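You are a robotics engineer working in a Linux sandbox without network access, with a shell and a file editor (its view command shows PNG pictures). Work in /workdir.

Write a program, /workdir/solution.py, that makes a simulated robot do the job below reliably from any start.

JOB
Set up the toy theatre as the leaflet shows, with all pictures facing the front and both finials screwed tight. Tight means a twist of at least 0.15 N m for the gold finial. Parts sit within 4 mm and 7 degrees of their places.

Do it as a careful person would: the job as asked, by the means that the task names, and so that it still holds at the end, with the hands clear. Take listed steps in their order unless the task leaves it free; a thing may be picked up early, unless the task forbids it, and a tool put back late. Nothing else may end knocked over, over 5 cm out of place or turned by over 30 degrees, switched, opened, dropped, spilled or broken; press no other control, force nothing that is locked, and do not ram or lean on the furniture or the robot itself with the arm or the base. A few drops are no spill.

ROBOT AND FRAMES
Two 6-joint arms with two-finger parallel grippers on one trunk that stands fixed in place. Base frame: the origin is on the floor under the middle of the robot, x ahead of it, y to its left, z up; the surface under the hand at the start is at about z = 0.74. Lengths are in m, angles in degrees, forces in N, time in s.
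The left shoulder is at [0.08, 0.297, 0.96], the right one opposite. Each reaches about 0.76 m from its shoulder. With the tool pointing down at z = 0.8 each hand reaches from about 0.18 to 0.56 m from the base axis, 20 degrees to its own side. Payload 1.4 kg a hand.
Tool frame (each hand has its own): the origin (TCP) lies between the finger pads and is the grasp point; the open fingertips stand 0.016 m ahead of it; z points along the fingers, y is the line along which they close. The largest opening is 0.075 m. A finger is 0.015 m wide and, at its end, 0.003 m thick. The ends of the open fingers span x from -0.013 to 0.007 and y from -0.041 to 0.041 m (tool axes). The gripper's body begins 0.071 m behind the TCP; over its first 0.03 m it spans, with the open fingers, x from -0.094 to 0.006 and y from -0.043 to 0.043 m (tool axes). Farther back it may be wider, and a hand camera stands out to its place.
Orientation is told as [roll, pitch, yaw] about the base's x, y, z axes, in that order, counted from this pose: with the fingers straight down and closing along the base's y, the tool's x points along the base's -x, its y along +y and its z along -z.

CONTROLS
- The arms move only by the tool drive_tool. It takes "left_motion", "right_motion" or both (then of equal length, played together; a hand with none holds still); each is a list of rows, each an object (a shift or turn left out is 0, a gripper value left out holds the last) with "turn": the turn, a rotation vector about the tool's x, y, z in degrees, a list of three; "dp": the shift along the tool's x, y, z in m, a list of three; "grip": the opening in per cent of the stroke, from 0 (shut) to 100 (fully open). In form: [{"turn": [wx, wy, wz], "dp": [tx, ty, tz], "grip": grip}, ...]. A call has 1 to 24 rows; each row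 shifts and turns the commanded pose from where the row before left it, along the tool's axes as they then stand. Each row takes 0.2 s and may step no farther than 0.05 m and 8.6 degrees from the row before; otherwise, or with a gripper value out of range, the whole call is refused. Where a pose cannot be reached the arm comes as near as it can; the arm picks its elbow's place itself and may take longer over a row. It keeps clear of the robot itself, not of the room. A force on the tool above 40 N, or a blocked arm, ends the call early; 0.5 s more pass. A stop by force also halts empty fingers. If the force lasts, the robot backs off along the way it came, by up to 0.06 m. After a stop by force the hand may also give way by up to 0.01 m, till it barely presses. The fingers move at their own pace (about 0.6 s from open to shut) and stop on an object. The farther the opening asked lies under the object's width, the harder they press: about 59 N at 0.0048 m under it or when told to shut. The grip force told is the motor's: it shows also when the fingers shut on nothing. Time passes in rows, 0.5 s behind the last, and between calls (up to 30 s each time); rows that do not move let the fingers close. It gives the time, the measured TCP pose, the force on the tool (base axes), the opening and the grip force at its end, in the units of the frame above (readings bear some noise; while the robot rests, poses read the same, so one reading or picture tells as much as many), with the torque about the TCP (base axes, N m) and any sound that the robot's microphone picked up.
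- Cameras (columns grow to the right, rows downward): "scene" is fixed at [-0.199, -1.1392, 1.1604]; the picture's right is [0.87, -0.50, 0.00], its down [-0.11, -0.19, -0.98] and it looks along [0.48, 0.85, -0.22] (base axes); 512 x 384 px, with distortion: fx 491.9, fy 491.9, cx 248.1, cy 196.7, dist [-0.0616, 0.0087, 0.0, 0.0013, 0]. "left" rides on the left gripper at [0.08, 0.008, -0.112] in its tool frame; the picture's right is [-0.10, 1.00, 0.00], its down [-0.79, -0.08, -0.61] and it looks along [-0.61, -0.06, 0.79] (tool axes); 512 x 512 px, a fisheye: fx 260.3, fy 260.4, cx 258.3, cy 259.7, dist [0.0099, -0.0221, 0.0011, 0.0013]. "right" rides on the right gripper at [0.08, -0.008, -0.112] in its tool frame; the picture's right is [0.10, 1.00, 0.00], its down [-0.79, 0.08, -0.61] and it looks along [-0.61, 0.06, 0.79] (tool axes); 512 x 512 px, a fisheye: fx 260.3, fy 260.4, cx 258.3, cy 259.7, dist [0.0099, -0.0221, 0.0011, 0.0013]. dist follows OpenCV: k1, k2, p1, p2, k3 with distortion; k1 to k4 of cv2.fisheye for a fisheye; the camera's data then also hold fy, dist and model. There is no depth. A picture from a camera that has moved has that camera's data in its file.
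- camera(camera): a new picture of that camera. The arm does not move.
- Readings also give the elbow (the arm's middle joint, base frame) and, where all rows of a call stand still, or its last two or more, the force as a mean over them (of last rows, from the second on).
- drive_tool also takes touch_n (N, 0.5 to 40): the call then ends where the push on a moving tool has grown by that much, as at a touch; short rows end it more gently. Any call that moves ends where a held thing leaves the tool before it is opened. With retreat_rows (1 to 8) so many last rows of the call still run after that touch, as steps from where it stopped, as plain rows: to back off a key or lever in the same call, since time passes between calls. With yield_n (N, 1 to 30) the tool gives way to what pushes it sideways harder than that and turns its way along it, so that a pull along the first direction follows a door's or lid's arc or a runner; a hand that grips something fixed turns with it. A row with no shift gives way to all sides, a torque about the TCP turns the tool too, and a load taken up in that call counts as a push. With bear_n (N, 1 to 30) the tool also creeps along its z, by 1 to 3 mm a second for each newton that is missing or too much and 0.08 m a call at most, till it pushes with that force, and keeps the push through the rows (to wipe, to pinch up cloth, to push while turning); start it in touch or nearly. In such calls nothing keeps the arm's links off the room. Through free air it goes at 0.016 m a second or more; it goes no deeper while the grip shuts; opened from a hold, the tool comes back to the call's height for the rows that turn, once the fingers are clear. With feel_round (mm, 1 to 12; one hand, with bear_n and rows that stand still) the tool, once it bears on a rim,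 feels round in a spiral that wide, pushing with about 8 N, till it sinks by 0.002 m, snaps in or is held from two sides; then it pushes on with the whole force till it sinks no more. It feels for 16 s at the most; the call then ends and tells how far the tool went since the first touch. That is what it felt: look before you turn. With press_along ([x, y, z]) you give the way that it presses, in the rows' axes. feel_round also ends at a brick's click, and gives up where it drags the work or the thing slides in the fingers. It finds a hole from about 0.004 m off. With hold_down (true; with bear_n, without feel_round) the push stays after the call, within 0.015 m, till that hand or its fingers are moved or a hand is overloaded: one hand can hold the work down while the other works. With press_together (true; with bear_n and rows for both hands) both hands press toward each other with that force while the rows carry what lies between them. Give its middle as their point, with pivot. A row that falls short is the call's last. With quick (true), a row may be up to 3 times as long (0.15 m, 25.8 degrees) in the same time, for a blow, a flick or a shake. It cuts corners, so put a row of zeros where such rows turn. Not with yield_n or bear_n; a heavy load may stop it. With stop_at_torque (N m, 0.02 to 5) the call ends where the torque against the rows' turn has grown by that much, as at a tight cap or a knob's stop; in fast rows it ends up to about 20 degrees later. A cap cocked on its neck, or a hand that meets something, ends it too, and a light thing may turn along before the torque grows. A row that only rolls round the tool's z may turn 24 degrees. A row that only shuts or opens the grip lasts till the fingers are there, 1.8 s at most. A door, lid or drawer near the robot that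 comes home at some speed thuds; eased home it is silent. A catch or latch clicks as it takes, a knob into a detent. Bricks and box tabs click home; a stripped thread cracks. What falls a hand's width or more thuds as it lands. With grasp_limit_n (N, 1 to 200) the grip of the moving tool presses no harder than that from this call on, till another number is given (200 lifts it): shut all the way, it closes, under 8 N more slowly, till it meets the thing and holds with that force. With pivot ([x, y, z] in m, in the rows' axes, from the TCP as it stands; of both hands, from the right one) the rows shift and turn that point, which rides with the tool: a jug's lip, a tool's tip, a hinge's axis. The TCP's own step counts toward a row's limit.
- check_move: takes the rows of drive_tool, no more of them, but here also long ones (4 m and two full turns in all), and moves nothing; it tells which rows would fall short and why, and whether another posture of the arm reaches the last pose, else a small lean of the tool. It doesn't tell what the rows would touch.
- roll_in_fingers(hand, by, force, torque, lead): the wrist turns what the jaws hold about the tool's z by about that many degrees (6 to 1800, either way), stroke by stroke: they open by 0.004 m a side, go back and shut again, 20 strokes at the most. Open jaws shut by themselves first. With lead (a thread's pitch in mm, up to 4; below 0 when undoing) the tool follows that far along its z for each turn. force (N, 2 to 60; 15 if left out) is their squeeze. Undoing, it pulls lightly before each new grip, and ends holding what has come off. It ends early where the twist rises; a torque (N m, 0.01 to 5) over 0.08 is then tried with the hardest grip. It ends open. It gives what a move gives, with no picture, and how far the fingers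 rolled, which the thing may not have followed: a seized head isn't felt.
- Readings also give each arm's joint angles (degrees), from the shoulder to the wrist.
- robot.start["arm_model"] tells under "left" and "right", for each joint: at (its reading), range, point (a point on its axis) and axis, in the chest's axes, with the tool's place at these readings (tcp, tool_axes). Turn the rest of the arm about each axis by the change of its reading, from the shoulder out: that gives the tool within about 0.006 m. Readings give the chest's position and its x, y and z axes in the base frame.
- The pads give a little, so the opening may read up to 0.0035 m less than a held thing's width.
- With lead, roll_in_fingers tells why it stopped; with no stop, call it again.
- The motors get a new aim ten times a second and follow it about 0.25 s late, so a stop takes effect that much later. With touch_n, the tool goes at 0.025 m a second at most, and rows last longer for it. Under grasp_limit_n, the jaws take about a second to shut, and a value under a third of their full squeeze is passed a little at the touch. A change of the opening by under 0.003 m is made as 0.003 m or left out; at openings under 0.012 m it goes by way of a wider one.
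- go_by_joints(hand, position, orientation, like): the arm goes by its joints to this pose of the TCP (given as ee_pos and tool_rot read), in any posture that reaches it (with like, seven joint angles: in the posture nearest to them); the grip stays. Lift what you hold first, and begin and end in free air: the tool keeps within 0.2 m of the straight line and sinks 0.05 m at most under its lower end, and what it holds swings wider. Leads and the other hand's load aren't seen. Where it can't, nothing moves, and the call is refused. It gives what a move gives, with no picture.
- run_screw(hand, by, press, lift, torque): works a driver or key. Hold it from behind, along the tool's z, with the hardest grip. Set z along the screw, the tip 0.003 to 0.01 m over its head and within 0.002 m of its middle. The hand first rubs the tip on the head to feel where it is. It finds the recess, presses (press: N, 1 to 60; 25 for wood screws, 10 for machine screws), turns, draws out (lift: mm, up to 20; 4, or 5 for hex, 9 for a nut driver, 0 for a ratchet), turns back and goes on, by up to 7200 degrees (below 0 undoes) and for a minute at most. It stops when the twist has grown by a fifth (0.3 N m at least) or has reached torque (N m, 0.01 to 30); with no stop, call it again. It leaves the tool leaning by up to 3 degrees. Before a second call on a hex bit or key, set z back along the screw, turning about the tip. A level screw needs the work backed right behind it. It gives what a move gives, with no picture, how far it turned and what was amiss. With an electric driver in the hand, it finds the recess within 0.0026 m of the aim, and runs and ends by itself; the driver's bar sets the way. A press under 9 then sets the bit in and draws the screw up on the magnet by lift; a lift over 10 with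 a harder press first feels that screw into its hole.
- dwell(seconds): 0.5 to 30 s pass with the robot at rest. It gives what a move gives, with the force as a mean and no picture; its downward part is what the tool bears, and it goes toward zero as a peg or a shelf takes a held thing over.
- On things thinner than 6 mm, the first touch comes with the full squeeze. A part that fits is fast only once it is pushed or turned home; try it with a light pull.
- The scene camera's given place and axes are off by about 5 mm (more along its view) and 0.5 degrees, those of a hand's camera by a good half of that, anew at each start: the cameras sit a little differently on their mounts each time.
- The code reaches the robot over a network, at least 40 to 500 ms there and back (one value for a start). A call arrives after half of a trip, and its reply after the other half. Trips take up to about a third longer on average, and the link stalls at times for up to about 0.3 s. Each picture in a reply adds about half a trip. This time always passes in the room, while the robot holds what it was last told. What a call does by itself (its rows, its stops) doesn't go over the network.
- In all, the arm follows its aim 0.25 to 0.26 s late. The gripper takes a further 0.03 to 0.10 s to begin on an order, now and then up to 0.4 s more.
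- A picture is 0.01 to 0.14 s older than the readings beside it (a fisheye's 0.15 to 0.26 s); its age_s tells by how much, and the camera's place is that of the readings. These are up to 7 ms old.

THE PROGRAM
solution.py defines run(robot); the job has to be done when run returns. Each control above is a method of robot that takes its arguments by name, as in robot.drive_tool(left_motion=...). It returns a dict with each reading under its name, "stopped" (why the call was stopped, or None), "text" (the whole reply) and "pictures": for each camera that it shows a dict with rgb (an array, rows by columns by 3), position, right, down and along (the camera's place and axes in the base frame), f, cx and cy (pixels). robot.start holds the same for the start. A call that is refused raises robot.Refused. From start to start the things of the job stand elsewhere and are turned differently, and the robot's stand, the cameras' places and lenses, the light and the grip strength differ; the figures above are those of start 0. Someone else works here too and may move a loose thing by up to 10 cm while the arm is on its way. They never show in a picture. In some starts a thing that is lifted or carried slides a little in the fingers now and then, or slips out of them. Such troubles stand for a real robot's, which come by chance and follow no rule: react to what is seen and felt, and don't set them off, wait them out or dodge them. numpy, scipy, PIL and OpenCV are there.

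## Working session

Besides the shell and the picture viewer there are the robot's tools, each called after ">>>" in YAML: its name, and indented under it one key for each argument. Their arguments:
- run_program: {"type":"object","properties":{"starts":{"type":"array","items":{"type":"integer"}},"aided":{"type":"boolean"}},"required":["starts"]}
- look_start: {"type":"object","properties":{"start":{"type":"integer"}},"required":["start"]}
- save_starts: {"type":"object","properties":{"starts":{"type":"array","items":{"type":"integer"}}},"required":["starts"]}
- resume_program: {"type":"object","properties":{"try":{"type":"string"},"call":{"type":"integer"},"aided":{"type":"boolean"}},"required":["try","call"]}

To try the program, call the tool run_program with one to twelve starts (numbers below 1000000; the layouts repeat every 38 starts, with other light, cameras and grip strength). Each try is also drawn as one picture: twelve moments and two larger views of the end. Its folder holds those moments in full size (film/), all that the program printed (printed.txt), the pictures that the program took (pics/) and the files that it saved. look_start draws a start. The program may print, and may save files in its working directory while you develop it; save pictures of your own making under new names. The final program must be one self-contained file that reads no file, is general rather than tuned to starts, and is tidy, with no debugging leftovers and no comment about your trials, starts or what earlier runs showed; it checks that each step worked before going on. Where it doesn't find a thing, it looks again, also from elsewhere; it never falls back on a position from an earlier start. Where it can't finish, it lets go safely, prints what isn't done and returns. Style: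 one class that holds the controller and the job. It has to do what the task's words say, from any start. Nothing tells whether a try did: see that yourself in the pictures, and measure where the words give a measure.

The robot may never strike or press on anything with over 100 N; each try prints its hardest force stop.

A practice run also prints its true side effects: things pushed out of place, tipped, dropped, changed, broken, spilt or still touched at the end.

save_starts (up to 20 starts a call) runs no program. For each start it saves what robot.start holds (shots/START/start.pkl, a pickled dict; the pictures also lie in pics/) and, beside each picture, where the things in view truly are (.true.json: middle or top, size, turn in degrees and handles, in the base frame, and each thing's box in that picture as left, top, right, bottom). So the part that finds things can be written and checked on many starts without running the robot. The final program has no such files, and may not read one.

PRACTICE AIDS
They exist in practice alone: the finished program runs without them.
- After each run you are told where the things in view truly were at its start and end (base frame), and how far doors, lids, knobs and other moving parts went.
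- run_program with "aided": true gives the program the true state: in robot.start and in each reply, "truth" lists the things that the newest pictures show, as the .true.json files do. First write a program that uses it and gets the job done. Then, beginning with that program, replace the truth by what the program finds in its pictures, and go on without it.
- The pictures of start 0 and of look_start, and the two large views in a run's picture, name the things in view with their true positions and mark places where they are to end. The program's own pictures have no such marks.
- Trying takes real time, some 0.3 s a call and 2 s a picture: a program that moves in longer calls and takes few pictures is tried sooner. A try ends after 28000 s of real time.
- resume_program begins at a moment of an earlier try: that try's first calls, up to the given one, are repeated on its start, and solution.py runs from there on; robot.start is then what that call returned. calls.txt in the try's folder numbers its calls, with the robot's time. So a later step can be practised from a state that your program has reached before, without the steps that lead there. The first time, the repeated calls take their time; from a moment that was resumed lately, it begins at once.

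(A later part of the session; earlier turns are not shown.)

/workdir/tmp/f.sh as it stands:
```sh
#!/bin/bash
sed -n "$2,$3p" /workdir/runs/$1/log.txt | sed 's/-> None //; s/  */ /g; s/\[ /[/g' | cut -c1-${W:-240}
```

```bash
cd /workdir && W=200 tmp/f.sh 046_start1060 192 220; sed -n 211p runs/046_start1060/log.txt | cut -c1-900; W=220 tmp/f.sh 046_start1060 1578 1600
```

```text
 #98 < move left [471.9 -34.8 894.8] 3.4s F[-1.4 -0.2 -1.3] w13.5 err[-0.2 1.9 -1.7 0.1 0.2 0. ]
 #100 align ok 0.3s [(857, 0.9), (956, 0.84)] {'stage': (764, 0.96), 'pine tree': (258, 0.82)} l[-0. -0.3 0.6 0. 0.1 0. ] r[0. -0. 0. 0. 0. -0.] pt[0.8 0.3 0.4 -0.2 0.2 -0. ]
 pin seen 0.86 col 0.47 sh 0.82 miss [-0.8 -1. -0.1 -0.8 -1. 0.1] tilt [-0.4 0.5 -0.2]
#100 < install 109.4s 
== checkpoint 100 oak tree t=185.3
#100 > install oak tree
 #100 plan oak tree 0.3 l4 4s
 #100 > take oak tree thing
 #101 < set_opening left 0.018 2.9s F[0.6 0.3 -1.2] w18.4
 #102 < travel left [445.1 327.3 895. ] -> True 2.5s F[3.9 0.5 0.1] w18.4 err[2.1 -0.4 -0.9 -0.3 0.1 0.1]
 #103 align ok 0.6s [(998, 0.8)] {'stage': (90, 0.93), 'oak tree': (76, 0.78)} l[-3.5 1.5 0.5 -0.2 -0.2 0.1] pt[0. 0.1 -0. -0.1 -0. -0.1]
 oak seen 0.83 col 0.39 sh 0.78
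 #104 < move left [445.1 324.4 875.1] 2.0s F[-0.6 -1. -0.7] w18.4 err[-0.9 1.1 -2.6 -0.2 0.3 -0.2]
 #105 align ok 0.5s [(980, 0.8)] {'stage': (72, 0.99), 'oak tree': (77, 0.58)} l[-0.4 -0.7 -0.2 0.1 0.1 0.1] pt[0.1 0.1 -0. -0. 0. -0.1]
 oak seen 0.85 col 0.34 sh 0.58
 #106 < move left [445.2 319.9 845.5] 1.9s F[-3.7 0. 0. ] w18.4 err[0.2 1.1 -2. 0.1 0.4 0.1]
 #107 align ok 0.6s [(945, 0.81)] {'stage': (48, 0.98), 'oak tree': (74, 0.7)} l[0.8 0.4 -0.1 -0.1 0. 0.1] pt[-0.2 0.1 -0. -0. 0.2 0. ]
 oak seen 0.87 col 0.23 sh 0.70
 #108 < move left [445.3 320.1 845.4] 1.3s F[0.5 0.6 -0.3] w18.4 err[-0.9 0.5 -0.2 0. 0.1 0.2]
 #109 drive_tool ! stopped in row 1 (left hand): the force on the tool passed its limit at 40 N (the readings are from after the stop); the commanded pose is now the measured one ['stops so far: 1, th
 #109 < set_opening left 0 2.1s F[-1.9 -0.8 -1.2] w3.8
 #109 < take 18.1s 
 #109 > lift oak tree left
 #110 drive_tool ! None ['stops so far: 1, the hardest at 40 N']
 #110 < move left [445.5 320.3 875.7] 5.6s F[0.2 0.3 -0.9] w4.1 err[-0. -0.1 -1.3 -0. 0.1 0. ]
 #110 < lift 5.7s 
 #110 > insert oak tree left
 #111 drive_tool ! None ['stops so far: 1, the hardest at 40 N']
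 #111 < travel left [471.4 77.9 893.8] -> True 7.9s F[-3. 1.9 -0.8] w4.1 err[0.6 3.1 -2.4 0.2 -0.1 -0.1]
   #109 drive_tool ! stopped in row 1 (left hand): the force on the tool passed its limit at 40 N (the readings are from after the stop); the commanded pose is now the measured one ['stops so far: 1, the hardest at 40 N', 'stopped in row 1 (left hand): the force on the tool passed its limit at 40 N (the readings are from after the stop); the commanded pose is now the measured one']
 #772 < set_opening left 0.038 5.8s F[-1.8 1.7 -0.5] w38.1
 #772 > park right
 #773 drive_tool ! None ['stops so far: 1, the hardest at 40 N']
 #773 < travel right [270. -360. 970.] -> True 3.1s F[0.5 0.4 -0.6] w0.0 err[-1.1 1.8 1.2 0.2 0. 0.3]
 #773 < park -> True 3.1s 
 #774 drive_tool ! None ["left hand out of reach, approached as far as the arm can: row 23 (row 23: the arm would meet the robot's body; short by 0.005 m and 2.0 degrees)", 'stops so far: 1, the hardest at 40 N']
 #774 > reset_command left {'stopped': None, 'text': "time: 1360.8\nleft_ee_pos: [0.3142, -0.1751, 0.8058]\nleft_tool_rot: [0.7, -30.0, -1.7]\nleft_wrist_force: [4.2, -6.4, -0.1]\nleft_ft_torque: [0.07, 0.08, -0.02]\nlef
 #775 go_by_joints ! None ['stops so far: 1, the hardest at 40 N']
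 #775 < reset_command 0.6s 
 #776 drive_tool ! None ['stops so far: 1, the hardest at 40 N']
 #776 < travel left [310.2 -181.8 805.4] -> True 10.4s F[1.9 -1.1 -0.2] w38.1 err[2.4 0.4 -2.6 0.2 -0.1 -0. ]
 #777 align ok 0.3s [(849, 0.77)] {'stage': (229, 0.84), 'left finial': (64, 0.88), 'left post': (0, 0.0), 'arch': (91, 0.91)} l[3.3 1.1 -1.9 -0.2 -0.2 0.1] st[-1.6 0.7 0. 0. 0. -0.2] pt[-1.6 -0.3 -1.4 0. -0. 0. ] pt[0. 
 lef seen 0.91 col 0.55 sh 0.88
 #778 drive_tool ! None ["left hand out of reach, approached as far as the arm can: row 1 (row 1: the arm would meet the robot's body; short by 0.004 m and 0.0 degrees)", 'stops so far: 1, the hardest at 40 N']
 #778 > reset_command left {'stopped': None, 'text': "time: 1364.2\nleft_ee_pos: [0.3098, -0.176, 0.8033]\nleft_tool_rot: [-0.1, -29.4, 0.3]\nleft_wrist_force: [0.7, -0.4, 0.6]\nleft_ft_torque: [-0.02, 0.05, 0.0]\nleft_w
== checkpoint 778 RECOVER t=1364.2
 #779 drive_tool ! None ['stops so far: 1, the hardest at 40 N']
#779 < move left [299.8 -180.3 831.4] 1.4s F[1.1 -4.9 0.3] w38.1 err[-0.5 -0.6 3. -0.4 0. -0. ]
 #780 drive_tool ! None ['stops so far: 1, the hardest at 40 N']
#780 < move right [268.7 -358.5 1001. ] 1.6s F[-1.3 0.6 -0.7] w0.0 err[-0.9 -0.5 -0.3 0. 0.2 -0.3]
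#780 > face_stage 0.8727
 #781 drive_tool ! None ['stops so far: 1, the hardest at 40 N']
 #781 < set_opening left 0 0.7s F[0.3 0.2 0.3] w0.0
```

```bash
cd /workdir && cat dev/find.py; sed -n 1,149p dev/kit.py; ls runs/046_start1061/ov | tail -30 | tr '\n' ' '; ls runs/046_start1061/*.pkl | tr '\n' ' '
```

```text
from arm import *


# ---------------------------------------------------------------- searching pictures

def likeness(colours, paints):
    """How much the colours look like these paints, from 0 to 1; shade and sheen count less than hue."""
    miss, tones = tone(colours) - TONES[paints], TONES[paints]
    vivid, ray = length(tones[..., :2]), unit(tones[..., :2] + 1e-6)
    paler = np.sum(miss[..., :2] * ray, -1) / (0.05 + 0.22 * vivid)
    other = (miss[..., 0] * ray[..., 1] - miss[..., 1] * ray[..., 0]) / (0.05 + 0.07 * vivid)
    return (1 + (paler ** 2 + other ** 2 + (miss[..., 2] / 0.35) ** 2) / 6) ** -3 * (paints != PAINT['unknown'])


def resting(model, up):
    """The model's pose with this side up, its middle over the origin and its lowest point at height 0."""
    axes = Rotation.align_vectors([Z], [up])[0].as_matrix()
    skin = model.skin @ axes.T
    return pose(-np.r_[(axes @ model.middle)[:2], skin[:, 2].min()], axes)


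def stencil(model, rest):
    """Points that are seen from above on the resting model, their paints, and points on the floor around it."""
    skin = apply(rest, model.skin)
    pitch = max(2 * MM, np.sqrt(np.prod(np.ptp(skin, axis=0)[:2]) / 160))
    low, high = skin.min(0) - 3 * pitch, skin.max(0) + 3 * pitch
    grid = np.mgrid[low[0]:high[0]:pitch, low[1]:high[1]:pitch, 0:1].reshape(3, -1).T
    rays = unit(grid - 2 * Z)
    face, depth = cast(2 * Z, rays, apply(rest, model.faces))
    apart = cKDTree(skin[:, :2]).query(grid[:, :2])[0]
    rim = grid[(face < 0) & (apart > 5 * MM) & (apart < 5 * MM + 1.2 * pitch)]
    return (2 * Z + rays * depth[:, None])[face >= 0], model.paints[face[face >= 0]], rim[::len(rim) // 40 + 1]


def backdrop(view, nodes):
    """The view at half size: its colours, how well the known things explain them, and the points of these that it shows."""
    grid = np.mgrid[0:view.rgb.shape[0]:2, 0:view.rgb.shape[1]:2].transpose(1, 2, 0)[..., ::-1] + 0.0
    colours = view.rgb[::2, ::2]
    _, behind, depths = (each.reshape(grid.shape[:2]) for each in look_along(view, grid.reshape(-1, 2), nodes))
    explained = np.max([likeness(colours, np.roll(behind, step, axis)) for step in (-1, 1) for axis in (0, 1)], 0)
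    return Thing(view=view, colours=colours, explained=explained,
                 floors=world(view.eye)[:3, 3] + to_rays(view, grid) * depths[..., None],
                 clear=in_picture(view, grid) & (behind != PAINT['hand']) & (depths < 0.55))


def suggest(back, model, ups, turns, most):
    """Poses at which the model, lying on the known things, would explain colours that these don't explain."""
    view, floors, origin = back.view, back.floors, world(back.view.eye)[:3, 3]
    own = np.unique(model.paints)
    evidence = np.stack([(likeness(back.colours, paint) - back.explained) * back.clear for paint in own] + [0.0 * back.clear])
    evidence[own.size] = -np.maximum(evidence[np.flatnonzero(own != PAINT['board'])].max(0), 0)
    evidence = ndimage.gaussian_filter(evidence, (0, 0.8, 0.8))
    evidence[:, [0, -1]] = evidence[:, :, [0, -1]] = 0
    scored = []
    for up in ups:
        rest = resting(model, up)
        points, paints, rim = stencil(model, rest)
        layers = np.r_[np.searchsorted(own, paints), np.full(len(rim), own.size)]
        weights = np.r_[np.full(len(points), 1 / len(points)), np.full(len(rim), 0.8 / len(rim))]
        main = np.bincount(layers[:len(points)], paints != PAINT['board']).argmax()
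        anchors = points[layers[:len(points)] == main]
        anchors = anchors[len(anchors) // 8::len(anchors) // 4 + 1]
        pitch = max(3 * MM, model.radius / 16)
        seeds = floors[(evidence[main] > 0.25) & (floors[..., 2] < TABLE_HEIGHT + 0.035)]
        seeds = seeds[thin_out(seeds[:, :2], pitch)][:, None]
        seeds = seeds + (origin - seeds) * anchors[:, 2:] / (origin[2] - seeds[..., 2:])
        for turn in turns if len(seeds) else ():
            middles = (seeds - anchors @ spin(turn * Z).T).reshape(-1, 3)
            poses = pose(middles[thin_out(middles, pitch)], spin(turn * Z))
            cells = to_pixels(view, apply(inverse(world(view.eye)) @ poses, np.r_[points, rim])) / 2
            cells = np.clip(np.round(cells).astype(int), 0, np.array(floors.shape[1::-1]) - 1)
            scores = evidence[layers, cells[..., 1], cells[..., 0]] @ weights
            scored += [(scores[k], id(up), poses[k] @ rest) for k in np.argsort(-scores)[:4] if scores[k] > 0.1]
    chosen = []
    for score, kind, place in sorted(scored, key=lambda each: -each[0]):
        if len(chosen) < most and not any(kind == other and alike(model, place, taken, 0.5) for _, other, taken in chosen):
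            chosen.append((score, kind, place))
    return [(score, place) for score, _, place in chosen]


def alike(model, first, second, within):
    """Whether the model fills the same space at two poses, within this share of its size."""
    apart = cKDTree(apply(first, model.skin)).query(apply(second, model.skin[::8]))[0]
    return np.percentile(apart, 95) < within * (0.3 * model.radius + 0.015)


def shows(result, node, share=0.4):
    """Whether a fit found the node's outline, as far as the pictures should show it."""
    return result.count[node.name] < 25 or result.share[node.name] > share


def agreement(views, nodes, node):
    """How much of the node the pictures should show, and how well the colours match its paints at each spot."""
    seen, matches = [], [np.zeros(1)]
    for view in views:
        pixels = project(view, apply(world(node), node.model.skin[::3]))
        pixels = pixels[thin_out(pixels, 3)]
        inside = pixels[in_picture(view, pixels)]
        owners, paints, _ = look_along(view, inside, nodes)
        own = (owners == [each is node for each in nodes].index(True)) & (paints != PAINT['unknown'])
        seen.append(own.sum() / len(pixels))
        if own.any():
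            matches.append(likeness(sample(view.rgb, inside[None, own])[0], paints[own]))
    return max(seen), np.concatenate(matches)


def hover(nodes, points):
    """How far the points would have to sink to meet any of the nodes."""
    origin = points.mean(0) + 2 * Z
    depths = cast(origin, unit(points - origin), np.concatenate([apply(world(node), node.model.faces) for node in nodes]))[1]
    return (depths - length(points - origin)).min()


def weigh(views, nodes, model, place):
    """Fits the model to the views from this place on: how well it shows there (about 1 at best), and its pose then."""
    trial = frame('trial', None, place, model)
    for shift, turn, rounds in ((6, 8, 3), (2, 4, 2)):
        result = fit(views, nodes + [trial], [trial], [(trial, spread_about(trial, shift, turn))], rounds)
        count, share = result.count['trial'], result.share['trial']
        if share < 0.2:
            return 0.0, trial.pose
    seen, colours = agreement(views, nodes + [trial], trial)
    skin = apply(trial.pose, model.skin)
    unlikely = 25 * max(0, TABLE_HEIGHT - skin[:, 2].min()) + 20 * np.clip(hover(nodes, skin[::5]) - 3 * MM, 0, 0.01)
    return share * count / (count + 8) + 0.6 * colours.mean() - 0.5 * max(0, 0.5 - seen) - unlikely, trial.pose


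def sightings(backs, nodes, guide, ups):
    """The different poses at which the views seem to show the guide, with their scores."""
    views, turns = [back.view for back in backs], np.arange(0, 360, 10) * DEG
    guesses = [(*guess, back.view) for back in backs for guess in suggest(back, guide, ups, turns, 6)]
    found = []
    for worth, place, view in sorted(guesses, key=lambda each: -each[0])[:24]:
        sight = world(view.eye)[:3, 3] - apply(place, guide.middle)
        for raised in (place, shifted(place, 0.016 * sight / sight[2]))[:2 if worth > 0.3 else 1]:
            if not any(score > 1 and alike(guide, raised, taken, 0.15) for score, taken in found):
                found.append(weigh(views, nodes, guide, raised))
    found.sort(key=lambda each: -each[0])
    return [(score, place) for k, (score, place) in enumerate(found)
            if score > 0.4 and not any(alike(guide, place, taken, 0.1) for _, taken in found[:k])]


def readings_of(views, nodes, part, place):
    """The scores and the poses of the likeliest ways in which the part can be turned at this place."""
    def colours(trial):
        return np.sum(np.minimum(agreement(views, nodes + [trial], trial)[1], 0.45) - 0.15)

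    trials = [frame('trial', None, place @ mixup, part.model) for mixup in part.mixups]
    return [weigh(views, nodes, part.model, trial.pose) for trial in sorted(trials, key=colours)[-3:]]


def clash(first, first_place, second, second_place):
    """Whether two parts would fill the same space."""
    apart = cKDTree(apply(first_place, first.model.skin)).query(apply(second_place, second.model.skin))[0]
    return (apart < 4 * MM).sum() > 0.3 * min(len(first.model.skin), len(second.model.skin))
from see import *


# ---------------------------------------------------------------- the kit (mm)
# Stage axes: origin in the middle of its top, x away from the audience, y to the audience's left, z up.
# The board's axes are those that the stage has where it is delivered.

SLOTS = {  # the slot in the stage (x, y, length) and the rack on the board (x, y)
    'flower bank': ((-50, 0, 84), (-137, 250)),
    'creature': ((-26, -2, 52), (-83, 250)),
    'pine tree': ((-2, -72, 20), (-27, 200)),
    'oak tree': ((-2, 58, 28), (-27, 300)),
    'tower': ((22, -42, 38), (-30, -285)),
    'mountain': ((46, 0, 110), (31, 250)),
    'night sky': ((70, 0, 140), (89, 250)),
}
POST_HOLES = {'left post': (-70, 100), 'right post': (-70, -100)}
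HANDLE_Y = 374 * MM


def around(middle, half):
    return middle - half, middle + half


def stage_model():
    openings = [(x, y, 2.2, length / 2) for (x, y, length), _ in SLOTS.values()]
    openings += [(x, y, 5.1, 5.1) for x, y in POST_HOLES.values()]
    return shape(box((-84, 84), (-114, 114), (-18, 0), 'red', 'wood'),
                 *[box(around(x, a), around(y, b), (0, 0.02), 'hole') for x, y, a, b in openings])


def board_model():
    solids = [box((-175, 125), (-380, 380), (-24, -18), 'board')]
    solids += [box((-85, 35), around(y, 4), (-18, 0), 'rack', 'wood') for y in (-374, 374)]
    for (_, _, length), (x, y) in SLOTS.values():
        solids += [box(around(x, 8), around(y, length / 2 + 8), (-18, -8), 'rack', 'wood'),
                   box(around(x, 2.4), around(y, length / 2), (-8, -7.98), 'rock')]
    for y in (-230, -320):
        solids += [box(around(75, 11), around(y, 11), (-18, -6), 'rack', 'wood'),
                   box(around(75, 5.1), around(y, 5.1), (-6, -5.98), 'rock')]
    solids += [box(around(x, 6), (-181, -162), (-18, 2), 'rack', 'wood') for x in (-95, 45)]
    return shape(*solids, pitch=4 * MM)


def over_board(points, margin):
    """Which points, given in the board's axes, lie this far within its outline."""
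    return (np.abs(points[..., :2] - (-0.025, 0)) < np.array([0.15, 0.38]) - margin).all(-1)


def table_model():
    return shape(box((-230, 600), (-800, 800), (-50, -24), 'table', exact=False))


def leaflet_model():
    """Origin in the middle of its foot; it leans back on a stand."""
    return shape(prism([(0, 0), (125, 269), (126, 268.5), (1, 0)], 1, -210, 210, 'paper'), pitch=6 * MM)


def mirrored(*half):
    """A whole outline from the y, z pairs of its left half."""
    half = np.reshape(half, (-1, 2))
    return np.r_[half, (half[::-1] * (-1, 1))[half[::-1, 0] != 0]]


CUTOUTS = {  # painted patches as y, z pairs from the middle of the tab's lower edge
    'flower bank': [('green', (70, 10, 69, 22, 65, 30, 56, 35, 47, 33, 40.5, 26, 35, 29.5, 26, 31, 18, 29, 13, 24.5,
                               7, 28, 0, 29, -8, 28, -14, 24.5, -19, 30, -28, 32, -36, 30, -41, 27, -46, 34, -55, 37,
                               -64, 33, -69, 23, -70, 10))],
    'creature': [('ply', (21, 17, 21.5, 34.5, 27, 37, 30, 44, 29.5, 52, 24, 57, 28, 63, 34, 64, 34, 72, 44, 73, 45.5, 79,
                          30, 87.5, 26.5, 88, 22, 99, 18.5, 88, 15, 85, 12, 77, 6, 85, -4, 88.5, -18, 89, -14.5, 75, -9, 73.5,
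                          -9, 66, -14.5, 66, -17, 62, -30.5, 66, -26.5, 77, -28.5, 86, -37.5, 90, -45, 86, -47.5, 78, -37, 60,
                          -30, 55, -29.5, 44, -24, 35, -21, 17)),
                 ('bark', mirrored(37, 10, 32, 17)),
                 ('teal', (19, 17, 21, 34.5, 10.5, 34.5, 12, 17)),
                 ('teal', (25, 41, 25, 55, -17, 56, -18, 60.5, -29, 62, -33, 68, -38.5, 68, -34, 59, -25, 55, -29, 48, -28, 41,
                           -23, 35.5, -23.5, 29, -19.5, 17, -12, 17, -12, 23, -6.5, 31, -7, 34.5, -16, 35.5, -5, 40, 12, 42)),
                 ('purple', (11.5, 56, 10.5, 71, 5, 83, -5, 87, -17, 88, -13, 76, -8, 74, -7.5, 56))],
    'pine tree': [('pine', mirrored(22.5, 28, 13, 48.3, 19.5, 48.3, 10.5, 68, 15.5, 68, 0, 107)),
                  ('bark', mirrored(15, 10, 6, 16, 6, 28))],
    'oak tree': [('orange', mirrored(0, 60, 9, 62.5, 21, 61, 30, 65.5, 34.5, 76, 33, 84, 29.5, 89, 29, 97, 24, 103.5,
                                     15, 106.5, 9, 112.5, 0, 115)),
                 ('bark', mirrored(20, 10, 9.5, 17, 7, 40, 9, 62))],
    'tower': [('rock', mirrored(27, 10, 23, 23, 14, 33)), ('wall', mirrored(14, 33, 14, 92)),
              ('red', mirrored(19, 92, 0, 127))],
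    'mountain': [('purple', (90, 10, 90, 45, 72, 62, 56, 50, 30, 78, 8, 60, -18, 90, -50, 54, -69, 72, -90, 50, -90, 10))],
    'night sky': [('dusk', mirrored(92, 10, 92, 138)), ('night', mirrored(92, 75, 92, 138))],
}


def cutout_model(name):
    """Origin in the middle of the tab's lower edge; the picture faces -x."""
    half = SLOTS[name][0][2] / 2 - 0.3
    patches = [('ply', mirrored(half - 1.5, 0, half, 1.5, half, 10))] + CUTOUTS[name]
    return shape(*[prism(outline, 0, -2 - 0.01 * layer, 2 - 0.01 * layer, 'ply', (paint, 'ply'), paint != 'night')
                   for layer, (paint, outline) in enumerate(patches)])


def post_model(side):
    """Origin under the peg; the curtain is flush with the front and points to the middle of the stage."""
    curtain = np.array([(8, 13), (20.5, 13), (18.3, 40), (12.7, 61), (31.7, 121), (33.6, 146.5), (8, 146.5)])
    return shape(box((-8, 8), (-8, 8), (12, 146.5), 'gold'), box((-4.8, 4.8), (-4.8, 4.8), (0, 12), 'ply'),
                 loft(ring(3, 146.5, sides=8), ring(3, 165, sides=8), 'steel'),
                 prism(curtain * (-side, 1), 0, -8, -4, 'red'))


def arch_model():
    """Origin under the bar, midway between its holes; the fascia faces -x."""
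    ys = np.linspace(0, 114, 13)
    hem = np.c_[ys, -11 - 5 * np.abs(np.sin(ys * np.pi / 38))]
    return shape(box((-10, 10), (-114, 114), (0, 8), 'red'),
                 prism(mirrored(*hem.ravel(), 114, 8, 62, 8, 40, 15, 20, 28, 0, 33), 0, -14, -10, 'red'),
                 prism(ring(12.5, 0, (0, 13))[:, :2], 0, -14.02, -9.98, 'unknown', exact=False),
                 *[loft(ring(3.3, -0.02, (0, y), 8), ring(3.3, 8.02, (0, y), 8), 'hole') for y in (-100, 100)])


def finial_model():
    """Origin in the middle of its foot."""
    profile = [(12.2, 0), (12.2, 11.5), (5.5, 15.5), (8.1, 20.5), (4.4, 26)]
    return shape(*[loft(ring(*low), ring(*high), 'gold') for low, high in zip(profile, profile[1:])], pitch=2 * MM)


def make_parts():
    """The parts in the order of the leaflet.

    Each has its usual places on the board (homes), its place on the stage, how deep it goes in there, the parts
    that are under its feet there (bearers), and the sides that can be up when it is put aside (rests).
    To be searched for, it has a shape (guide), the sides of that which can be up, and the turns that it is
    easily mistaken by (mixups)."""
    def part(name, kind, model, homes, place, foot, depth, rests, ups, guide=None, mixups=(), bearers=()):
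        return Thing(name=name, kind=kind, model=model, homes=homes, place=place, depth=depth * MM, bearers=bearers,
                     feet=np.outer((1, -1), foot * MM * Y), rests=rests, ups=ups, guide=guide or model,
                     mixups=np.array([np.eye(4), *mixups]), parent=None, pose=None, grips=None, done=False)

    def at(*place, turn=0):
        return pose(np.array(place) * MM, spin(turn * DEG * Z))

    column = shape(box((-8, 8), (-8, 8), (12, 146.5), 'gold'))
    turns = [end @ at(0, 0, 0, turn=turn) for end in (np.eye(4), pose(158.5 * MM * Z, TOOL_DOWN)) for turn in range(0, 360, 45)]
    cutouts = [part(name, 'cutout', cutout_model(name), [at(*rack, -18)], at(x, y, -10), width / 2, 10, [-X, X], [-X, X])
               for name, ((x, y, width), rack) in SLOTS.items()]
    posts = [part(name, 'post', post_model(np.sign(y)), [at(75, -275 + 45 * np.sign(y), -18)], at(x, y, -12), 5, 12,
                  [X, -X, -np.sign(y) * Y], [X], column, turns[1:]) for name, (x, y) in POST_HOLES.items()]
    leanings = [spin(tilt * DEG * Y) @ Z for tilt in (-35, -90, 90, 150)]
    arch = part('arch', 'arch', arch_model(), [at(-25, -172, 2, turn=-90)], at(-70, 0, 136), 100, 17, leanings[:1], leanings,
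                bearers=posts)
    finial = finial_model()
    finials = [part(post.name.replace('post', 'finial'), 'finial', finial, [], post.place @ at(0, 0, 156), 0, 9, [Z], [Z, X],
                    bearers=[post, arch]) for post in posts[::-1]]
    return cutouts + posts + [arch] + finials
767_left.jpg 769_left.jpg 771_right.jpg 773_left.jpg 775_right.jpg 777_left.jpg 782_left.jpg 783_right.jpg 785_right.jpg 787_right.jpg 789_left.jpg 791_left.jpg 793_left.jpg 795_left.jpg 798_right.jpg 800_left.jpg 802_right.jpg 804_left.jpg 809_left.jpg 810_right.jpg 812_right.jpg 814_right.jpg 816_left.jpg 818_left.jpg 820_left.jpg 822_left.jpg 824_right.jpg 826_left.jpg 828_right.jpg 830_left.jpg runs/046_start1061/record.pkl runs/046_start1061/state_011.pkl runs/046_start1061/state_044.pkl runs/046_start1061/state_076.pkl runs/046_start1061/state_109.pkl runs/046_start1061/state_151.pkl runs/046_start1061/state_182.pkl runs/046_start1061/state_223.pkl runs/046_start1061/state_255.pkl runs/046_start1061/state_264.pkl runs/046_start1061/state_292.pkl runs/046_start1061/state_336.pkl runs/046_start1061/state_390.pkl runs/046_start1061/state_513.pkl runs/046_start1061/state_689.pkl runs/046_start1061/state_723.pkl runs/046_start1061/state_749.pkl runs/046_start1061/state_777.pkl runs/046_start1061/state_804.pkl runs/046_start1061/state_832.pkl runs/046_start1061/views_011.pkl runs/046_start1061/views_711.pkl runs/046_start1061/views_717.pkl runs/046_start1061/views_723.pkl runs/046_start1061/views_737.pkl runs/046_start1061/views_743.pkl runs/046_start1061/views_749.pkl runs/046_start1061/views_765.pkl runs/046_start1061/views_771.pkl runs/046_start1061/views_777.pkl runs/046_start1061/views_791.pkl runs/046_start1061/views_798.pkl runs/046_start1061/views_804.pkl runs/046_start1061/views_818.pkl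 runs/046_start1061/views_824.pkl runs/046_start1061/views_830.pkl 
```

```bash
cd /workdir && cat tmp/w5.py; cat tmp/mont.py; grep -n 'scan\|locate' runs/046_start1061/log.txt | sed -n '9,36p' | cut -c1-150 | grep '> scan\|locate'; python tmp/mont.py tmp/m.png 3 0.5 runs/046_start1061/ov/70[2-9]*.jpg runs/046_start1061/ov/71[01]*.jpg
```

```text
# locate again offline:  w5.py RUN/views_N.pkl [names..]
import sys,pickle; sys.path.insert(0,'/workdir/dev')
from off import *
import __main__; __main__.Thing=Thing
F={p.name:p for p in make_parts()}
f=sys.argv[1]; parts,views,nodes=pickle.load(open('runs/'+f,'rb'))
d=TheatreBuilder.__new__(TheatreBuilder); d.board,d.stage,d.table=nodes[:3]
d.parts=nodes[3:]+[p for p in parts if not any(p is n for n in nodes)]
for n in d.parts: n.model=F[n.name].model; n.guide=F[n.name].guide
if sys.argv[2:]: parts=[p for p in d.parts if p.name in sys.argv[2:]]
before={p.name:world(p) for p in parts if p.parent is not None}
import os
if os.environ.get('FORGET'):
    for p in parts: p.parent=None
t=time.time(); miss=d.locate(parts,views)
for p in parts:
    if any(p is m for m in miss): print(f,p.name,'MISSING'); continue
    rest=[n for n in d.nodes() if n is not p]
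    print(f,p.name,apply(inverse(d.table.pose)@world(p),p.model.middle)*1e3,'was',apply(inverse(d.table.pose)@before[p.name],p.model.middle)*1e3 if p.name in before else None,'score %.2f'%weigh(views,rest,p.model,world(p))[0],'hover %.1f'%(1e3*hover(rest,apply(world(p),p.model.skin[::5]))),f'{time.time()-t:.0f}s')
import cv2, numpy as np, sys
def mont(files, out, cols, scale=1):
    ims=[cv2.imread(f) for f in files]
    h=max(i.shape[0] for i in ims); w=max(i.shape[1] for i in ims)
    rows=(len(ims)+cols-1)//cols
    M=np.zeros((rows*h,cols*w,3),np.uint8)
    for k,i in enumerate(ims):
        M[(k//cols)*h:(k//cols)*h+i.shape[0],(k%cols)*w:(k%cols)*w+i.shape[1]]=i
    if scale!=1: M=cv2.resize(M,None,fx=scale,fy=scale,interpolation=cv2.INTER_CUBIC)
    cv2.imwrite(out,M)
if __name__=='__main__':
    mont(sys.argv[4:],sys.argv[1],int(sys.argv[2]),float(sys.argv[3]))
33:  #11 locate 4 views 414s left post [  75.6 -243.9   65. ] right post [ -94.  -448.   -15.2] arch [ -25.  -171.    10.3] right finial [-120.2 -315.
1039:    #703 > scan [-190,60] [-420,-160] []
1045:    #705 > scan [-20,190] [-420,-160] [thing]
1051:    #707 > scan [-200,60] [-200,100] [thing,thing]
1057:    #709 > scan [-20,170] [-200,100] [thing,thing,thing]
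1064:    #711 locate 4 views 3s tower MISSING
1065:    #711 > scan [-200,30] [-200,150] [thing,thing,thing,thing]
1071:    #713 > scan [-200,150] [120,420] [thing,thing,thing,thing]
1077:    #715 > scan [-150,200] [-520,-300] [thing,thing,thing,thing]
1084:    #717 locate 7 views 5s tower MISSING
1085:    #717 > scan [60,200] [-200,200] [thing,thing,thing,thing]
1091:    #719 > scan [-200,150] [-420,-100] [thing,thing,thing,thing]
1097:    #721 > scan [-200,150] [0,350] [thing,thing,thing,thing]
1104:    #723 locate 10 views 8s tower MISSING
1123:  #729 > scan [-190,60] [-420,-160] []
1129:  #731 > scan [-20,190] [-420,-160] [thing]
```

View /workdir/tmp/m.png

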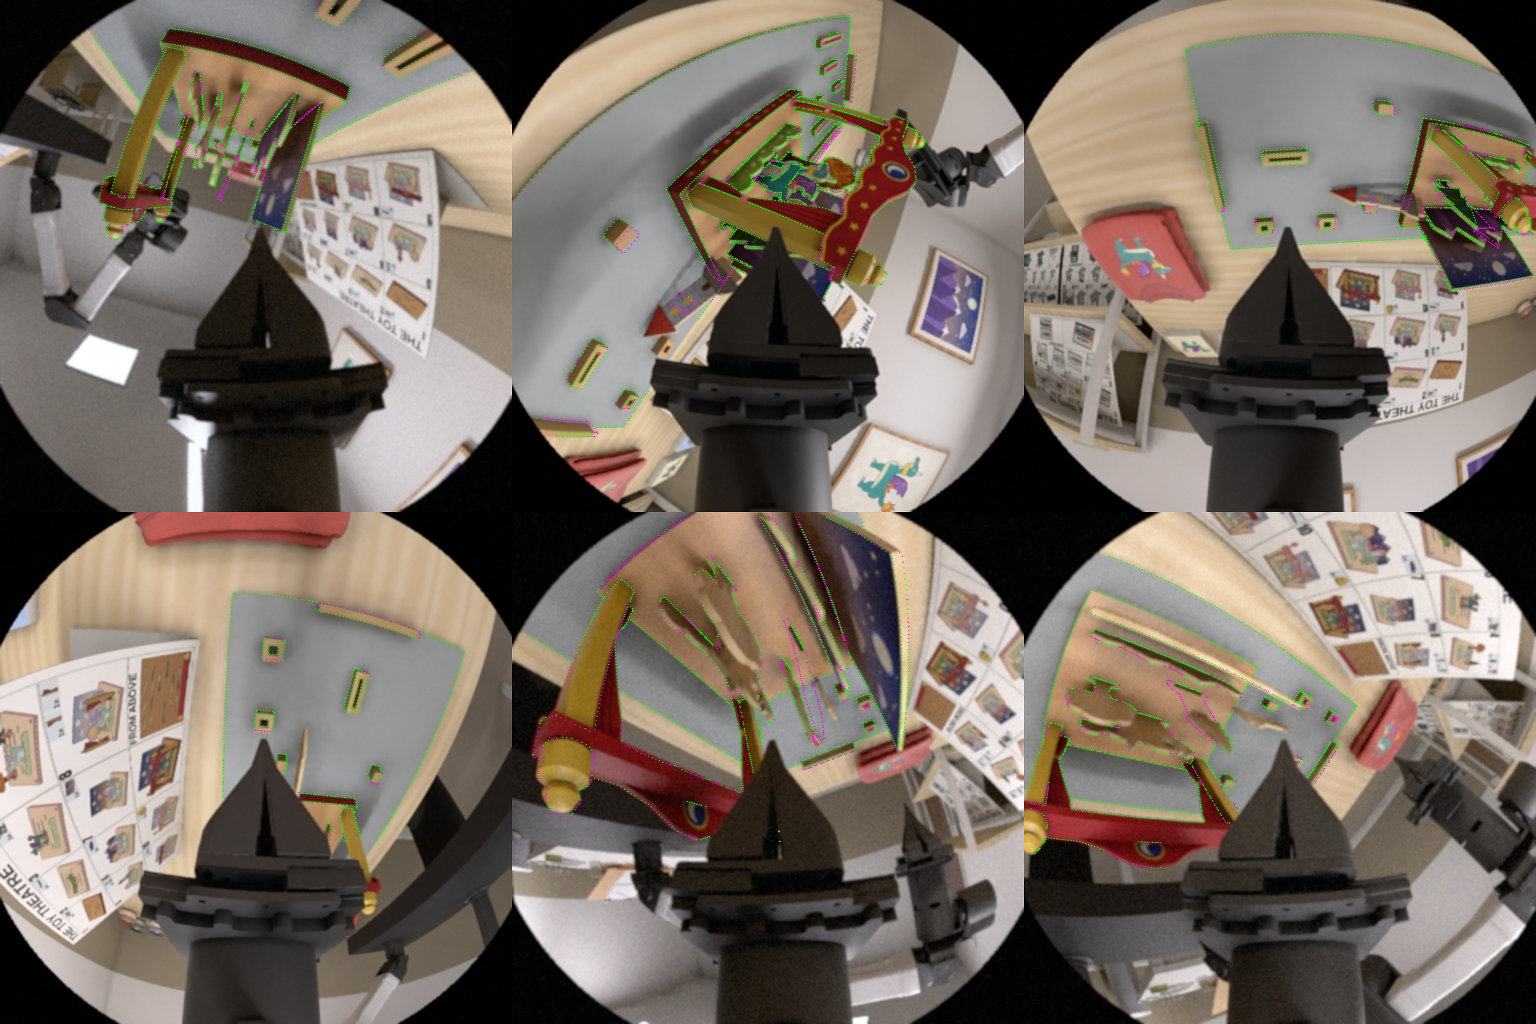

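```bash
cd /workdir && grep -v 'drive_tool ! None' runs/046_start1060/log.txt > tmp/l.txt; n=$(grep -n "peck: the right finial" tmp/l.txt | cut -d: -f1); awk -v n=$n 'NR>n-150 && NR<n+3' tmp/l.txt | grep 'seen\|!!\|> peck\|sweep' | sed 's/  */ /g; s/\[ /[/g' | cut -c1-110 | awk '{print}' | head -60
```

```text
 rig seen 0.90 col 0.63 sh 0.94 miss [-4.6 -0.9 40.6 -4.6 -0.9 40.6] tilt [-0.4 -0.2 0.1]
 rig seen 0.88 col 0.52 sh 0.84 miss [-4.1 -1.3 42. -4.1 -1.3 42. ] tilt [-0.3 -0.2 0.1]
 #475 > peck right finial right [right,left]
 rig seen 0.87 col 0.49 sh 0.81 miss [-3.1 6.9 12.8 -3.1 6.9 12.8] tilt [-0.4 0.2 0.1]
 rig seen 0.89 col 0.52 sh 0.82 miss [-2.4 6.8 9.4 -2.4 6.8 9.4] tilt [-0.4 -0.1 -0.1]
 rig seen 0.88 col 0.51 sh 0.88 miss [-1.9 -1. 16.2 -1.9 -1. 16.2] tilt [-0.3 0.1 0.4]
 rig seen 0.88 col 0.49 sh 0.78 miss [-1.2 -1.5 10.2 -1.2 -1.5 10.2] tilt [-0.1 -0.9 -0.1]
 rig seen 0.87 col 0.52 sh 0.76 miss [-0.3 -2.2 12.8 -0.3 -2.2 12.8] tilt [-0.8 0.3 -0.3]
 rig seen 0.90 col 0.48 sh 0.79 miss [-0.1 -1.2 10.3 -0.1 -1.2 10.3] tilt [-1. -0.9 0.1]
 rig seen 0.89 col 0.50 sh 0.83 miss [0.5 -0.1 14. 0.5 -0.1 14. ] tilt [-0.8 0.1 0.1]
 rig seen 0.90 col 0.48 sh 0.84 miss [0.2 -0.3 10.6 0.2 -0.3 10.6] tilt [-0.6 -0.7 0.1]
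 rig seen 0.91 col 0.49 sh 0.81 miss [-0.2 0.3 13.9 -0.2 0.3 13.9] tilt [-0.7 0.2 0.1]
 rig seen 0.90 col 0.49 sh 0.82 miss [0.9 0.2 10.7 0.9 0.2 10.7] tilt [-0.8 -0.9 -0.1]
 rig seen 0.88 col 0.51 sh 0.77 miss [-0.5 1.7 13.9 -0.5 1.7 13.9] tilt [-0.4 0.2 0.6]
 rig seen 0.91 col 0.48 sh 0.74 miss [-0.7 1.2 10.6 -0.7 1.2 10.6] tilt [-0.2 -0.7 -0. ]
 rig seen 0.90 col 0.50 sh 0.74 miss [-0.9 0.8 14.5 -0.9 0.8 14.5] tilt [-0.6 0.3 0.3]
 rig seen 0.88 col 0.50 sh 0.81 miss [-0.8 0.5 10.5 -0.8 0.5 10.5] tilt [-0.5 -0.7 0.2]
 rig seen 0.90 col 0.50 sh 0.78 miss [0.8 0.4 14.2 0.8 0.4 14.2] tilt [-0.8 0.1 0.3]
 rig seen 0.91 col 0.49 sh 0.77 miss [0.5 1.4 10.9 0.5 1.4 10.9] tilt [-0.1 -0.5 -0.1]
 rig seen 0.91 col 0.48 sh 0.84 miss [-2.1 -0.5 13.4 -2.1 -0.5 13.4] tilt [-0.6 0.3 0.1]
 rig seen 0.88 col 0.49 sh 0.78 miss [-1.3 -1.2 10.5 -1.3 -1.2 10.5] tilt [-0.5 -1.4 -0.1]
 rig seen 0.90 col 0.48 sh 0.85 miss [1.7 0.3 14.8 1.7 0.3 14.8] tilt [-0.5 0.4 0.4]
 rig seen 0.89 col 0.48 sh 0.76 miss [2. 0.8 11. 2. 0.8 11. ] tilt [0.2 -1. -0.2]
 rig seen 0.88 col 0.51 sh 0.79 miss [-3.2 1. 12.7 -3.2 1. 12.7] tilt [-0.6 0.3 0.1]
 rig seen 0.89 col 0.51 sh 0.80 miss [-2. 1.3 10.8 -2. 1.3 10.8] tilt [-0.8 -1.2 0.1]
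 rig seen 0.89 col 0.49 sh 0.82 miss [-0.3 0.5 11.4 -0.3 0.5 11.4] tilt [-0.5 0.5 0.4]
 rig seen 0.89 col 0.49 sh 0.81 miss [0.9 -0.4 10.6 0.9 -0.4 10.6] tilt [-0.1 -0.9 0.1]
 rig seen 0.89 col 0.51 sh 0.82 miss [-1.4 1.6 13.3 -1.4 1.6 13.3] tilt [-0.6 0.2 0.1]
 rig seen 0.87 col 0.50 sh 0.77 miss [0.2 1.2 10.8 0.2 1.2 10.8] tilt [-0.7 -1.1 -0.1]
 rig seen 0.89 col 0.50 sh 0.81 miss [-0.5 1.4 13.6 -0.5 1.4 13.6] tilt [-0.5 0.3 0.8]
 rig seen 0.92 col 0.49 sh 0.76 miss [-0.8 1.2 10.9 -0.8 1.2 10.9] tilt [0.3 -1.1 0.2]
 rig seen 0.88 col 0.51 sh 0.83 miss [-1.3 0.9 13.7 -1.3 0.9 13.7] tilt [-0.4 0.2 0.2]
 rig seen 0.87 col 0.49 sh 0.77 miss [-0.2 0.1 10.6 -0.2 0.1 10.6] tilt [-0.5 -1. -0.1]
 rig seen 0.91 col 0.50 sh 0.80 miss [0.2 -0.7 15.2 0.2 -0.7 15.2] tilt [-0.8 -0.1 0.1]
 rig seen 0.90 col 0.49 sh 0.81 miss [-0.1 -0.6 10.7 -0.1 -0.6 10.7] tilt [-0.9 -1. -0. ]
 rig seen 0.89 col 0.50 sh 0.89 miss [-1.7 -0.1 13.9 -1.7 -0.1 13.9] tilt [-0.7 0.2 0.3]
 rig seen 0.86 col 0.50 sh 0.76 miss [-1.5 -1.2 10.8 -1.5 -1.2 10.8] tilt [-0.6 -1.3 0.1]
 rig seen 0.91 col 0.49 sh 0.79 miss [4. 2.2 13.4 4. 2.2 13.4] tilt [-0.7 0.1 0.2]
 rig seen 0.88 col 0.49 sh 0.78 miss [3.1 2. 10.8 3.1 2. 10.8] tilt [0.1 -1.1 0.1]
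 rig seen 0.87 col 0.51 sh 0.84 miss [-2.9 -1.5 14.4 -2.9 -1.5 14.4] tilt [-0.5 -0.1 0.1]
 rig seen 0.88 col 0.48 sh 0.74 miss [-1.9 -0.4 10.7 -1.9 -0.4 10.7] tilt [-0.3 -1.3 0. ]
 rig seen 0.86 col 0.52 sh 0.84 miss [2.9 -1.1 14.5 2.9 -1.1 14.5] tilt [-0.8 0. 0.2]
 rig seen 0.89 col 0.49 sh 0.77 miss [2.8 -0.8 10.9 2.8 -0.8 10.9] tilt [-0.2 -0.9 0.2]
 rig seen 0.88 col 0.50 sh 0.82 miss [-1.3 0. 14.1 -1.3 0. 14.1] tilt [-0.6 0.1 -0.2]
 rig seen 0.85 col 0.50 sh 0.82 miss [0.6 0.7 10.8 0.6 0.7 10.8] tilt [-0.9 -0.9 0.1]
 rig seen 0.90 col 0.50 sh 0.85 miss [-2.3 0.6 16.1 -2.3 0.6 16.1] tilt [-0.7 -0. 0.4]
 rig seen 0.87 col 0.51 sh 0.89 miss [-2.6 -0.6 10.3 -2.6 -0.6 10.3] tilt [-0.2 -1.2 0.3]
 rig seen 0.88 col 0.50 sh 0.86 miss [2.3 -0.2 14.9 2.3 -0.2 14.9] tilt [-0.7 -0.1 0.2]
 rig seen 0.89 col 0.51 sh 0.83 miss [2.3 -0. 10.4 2.3 -0. 10.4] tilt [-0.5 -1. 0.1]
 #614 sweep 7 False J6 110 Tz -0.05 F [0.9 1.7 0.7] err [-1.9 -1.7 -0.5]
#614 !! peck: the right finial doesn't go in
```

```bash
cd /workdir && for r in 1062 1058 1032; do n=$(grep -n '!!' runs/046_start$r/log.txt | head -1 | cut -d: -f1); echo "--- $r"; W=190 tmp/f.sh 046_start$r $((n-13)) $n; done
```

```text
--- 1062
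 arc seen 0.85 col 0.40 sh 0.82 miss [0.5 -0.6 1. 0.9 -0.6 4. ] tilt [-0.8 -0.4 0.1]
 #541 sweep 24 False J6 -37 Tz 0.01 F [-2.2 1.3 2.9] err [-0.5 -0.4 12. ]
 #542 < move left [373.9 -6.7 916.2] 0.002 6.5s F[0.3 -0.7 6.5] w2.9 err[0.4 -0.7 11. -0.9 -0.9 0.1]
 #544 align ok 0.7s [(610, 0.89), (1361, 0.78)] {'stage': (419, 0.75), 'arch': (281, 0.82), 'left post': (170, 0.81), 'right post': (128, 0.91)} l[0.2 0.2 -0.9 -0.1 -0. 0. ] r[-0. 0. 0. 0. 0
 arc seen 0.85 col 0.43 sh 0.82 miss [-0.4 -0.7 0.2 0.5 -0.6 4.1] tilt [-1.1 -0.7 0.3]
 #544 < press_home -> True 93.8s 
 #544 < peck 111.2s 
 #544 < insert -> [left,right] 138.2s 
 #545 < move left [374.7 -6.7 926.1] 0.002 10.9s F[-1.1 1.8 0.1] w2.9 err[0.9 -1.4 3.5 -0.5 -0.5 0.1]
 #546 < set_opening left 0.013 4.7s F[-2.4 1.7 0.4] w13.1
 #547 < move left [374.5 -3.1 969.2] 2.7s F[-0.7 0.9 -0.7] w13.1 err[-0.8 -0.2 -0.7 0.2 0.1 -0. ]
 #549 align ok 0.7s [(679, 0.91), (1356, 0.77)] {'stage': (417, 0.79), 'arch': (341, 0.81), 'left post': (157, 0.76), 'right post': (131, 0.88)} l[-1. -1.1 0.7 0.1 0. 0.2] r[-0. 0. 0. 0. 0. 
 arc seen 0.84 col 0.40 sh 0.81 miss [-0.8 -0.2 -0.1 0.9 -0.1 4.2] tilt [-1.2 -0.6 0.5]
#549 !! install: the arch doesn't sit right
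--- 1058
 #317 align ok 0.4s [(1261, 0.84)] {'stage': (311, 0.9), 'left post': (230, 0.8)} r[0. 0. 0. 0. 0. 0.] pt[1.5 -0.3 -0.2 -0.1 -0.5 0.1]
 lef seen 0.93 col 0.58 sh 0.80
 #318 drive_tool ! None ["right hand out of reach, approached as far as the arm can: row 1 (row 1: the arm would meet the robot's body; short by 0.006 m and 0.0 degrees)"]
 #318 > reset_command right {'stopped': None, 'text': "time: 541.2\nleft_ee_pos: [0.2764, 0.3646, 0.9689]\nleft_tool_rot: [0.8, -3.9, 1.6]\nleft_wrist_force: [1.1, 0.7, 1.0]\nleft_ft_torque:
 #319 < reset_command 0.7s 
 #319 < move right [199.6 -53.6 774.6] 1.6s F[0.6 0.3 0.4] w24.0 err[6. 19.5 58.2 -2.2 0.8 0.4]
 #320 align ok 0.7s [(1262, 0.84)] {'stage': (312, 0.91), 'left post': (230, 0.79)} r[0. 0. 0. 0. 0. -0.] pt[0.9 -0.2 -0.1 -0. -0.3 -0.2]
 lef seen 0.97 col 0.57 sh 0.79
 #321 drive_tool ! None ["right hand out of reach, approached as far as the arm can: row 1 (row 1: the arm would meet the robot's body; short by 0.006 m and 0.0 degrees)"]
 #321 > reset_command right {'stopped': None, 'text': "time: 543.1\nleft_ee_pos: [0.2764, 0.3646, 0.9689]\nleft_tool_rot: [0.8, -3.9, 1.6]\nleft_wrist_force: [0.8, 0.4, 0.9]\nleft_ft_torque:
 #322 < reset_command 0.6s 
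 #322 < move right [199.8 -53.6 775.5] 1.4s F[-0.6 1.2 -0.5] w24.0 err[5.9 19.5 57.2 -2.4 0.6 0.3]
 #323 < set_opening right 0 0.8s F[0.2 -0.6 -0.1] w0.0
#323 !! take: the fingers missed the left post
--- 1032
#310 plan right post 4.3 r16 l16 2s
== checkpoint 310 right post t=529.6
#310 > install right post
 #310 plan right post 4.6 r16 l16 7s
 #310 > take right post thing
 #311 < set_opening right 0.03 9.2s F[-2. -0.2 -0.6] w30.0
 #312 < travel right [312.8 -482.9 797.1] -> True 3.1s F[1. -0.4 0.1] w30.0 err[2.1 1.5 -0.3 0.6 0.3 0.7]
 #313 align ok 0.4s [(725, 0.72)] {'stage': (132, 0.7), 'right post': (186, 0.83)} r[2.3 3.8 -1.3 -0.3 -0.2 0. ] st[-0.5 0.1 0. 0. 0. -0.1] pt[-2.9 -0.5 -1.9 -0. 0.7 0.5]
 rig seen 0.87 col 0.64 sh 0.83
 #314 < move right [320.1 -483.7 766.2] 2.7s F[-0.8 0.7 0.5] w30.0 err[-1. 0.4 -0.3 -0. 0.2 -0.3]
 #315 align ok 0.2s [(466, 0.74)] {'stage': (76, 0.75), 'right post': (147, 0.76)} r[2. -0.7 -0.4 0. -0.2 0.3] pt[0.2 -1.1 -1.3 -0.5 -0.2 0.4]
 rig seen 0.85 col 0.52 sh 0.76
 #316 < set_opening right 0 3.0s F[-0.8 0.5 1.4] w22.3
#316 !! take: the fingers missed the right post
```

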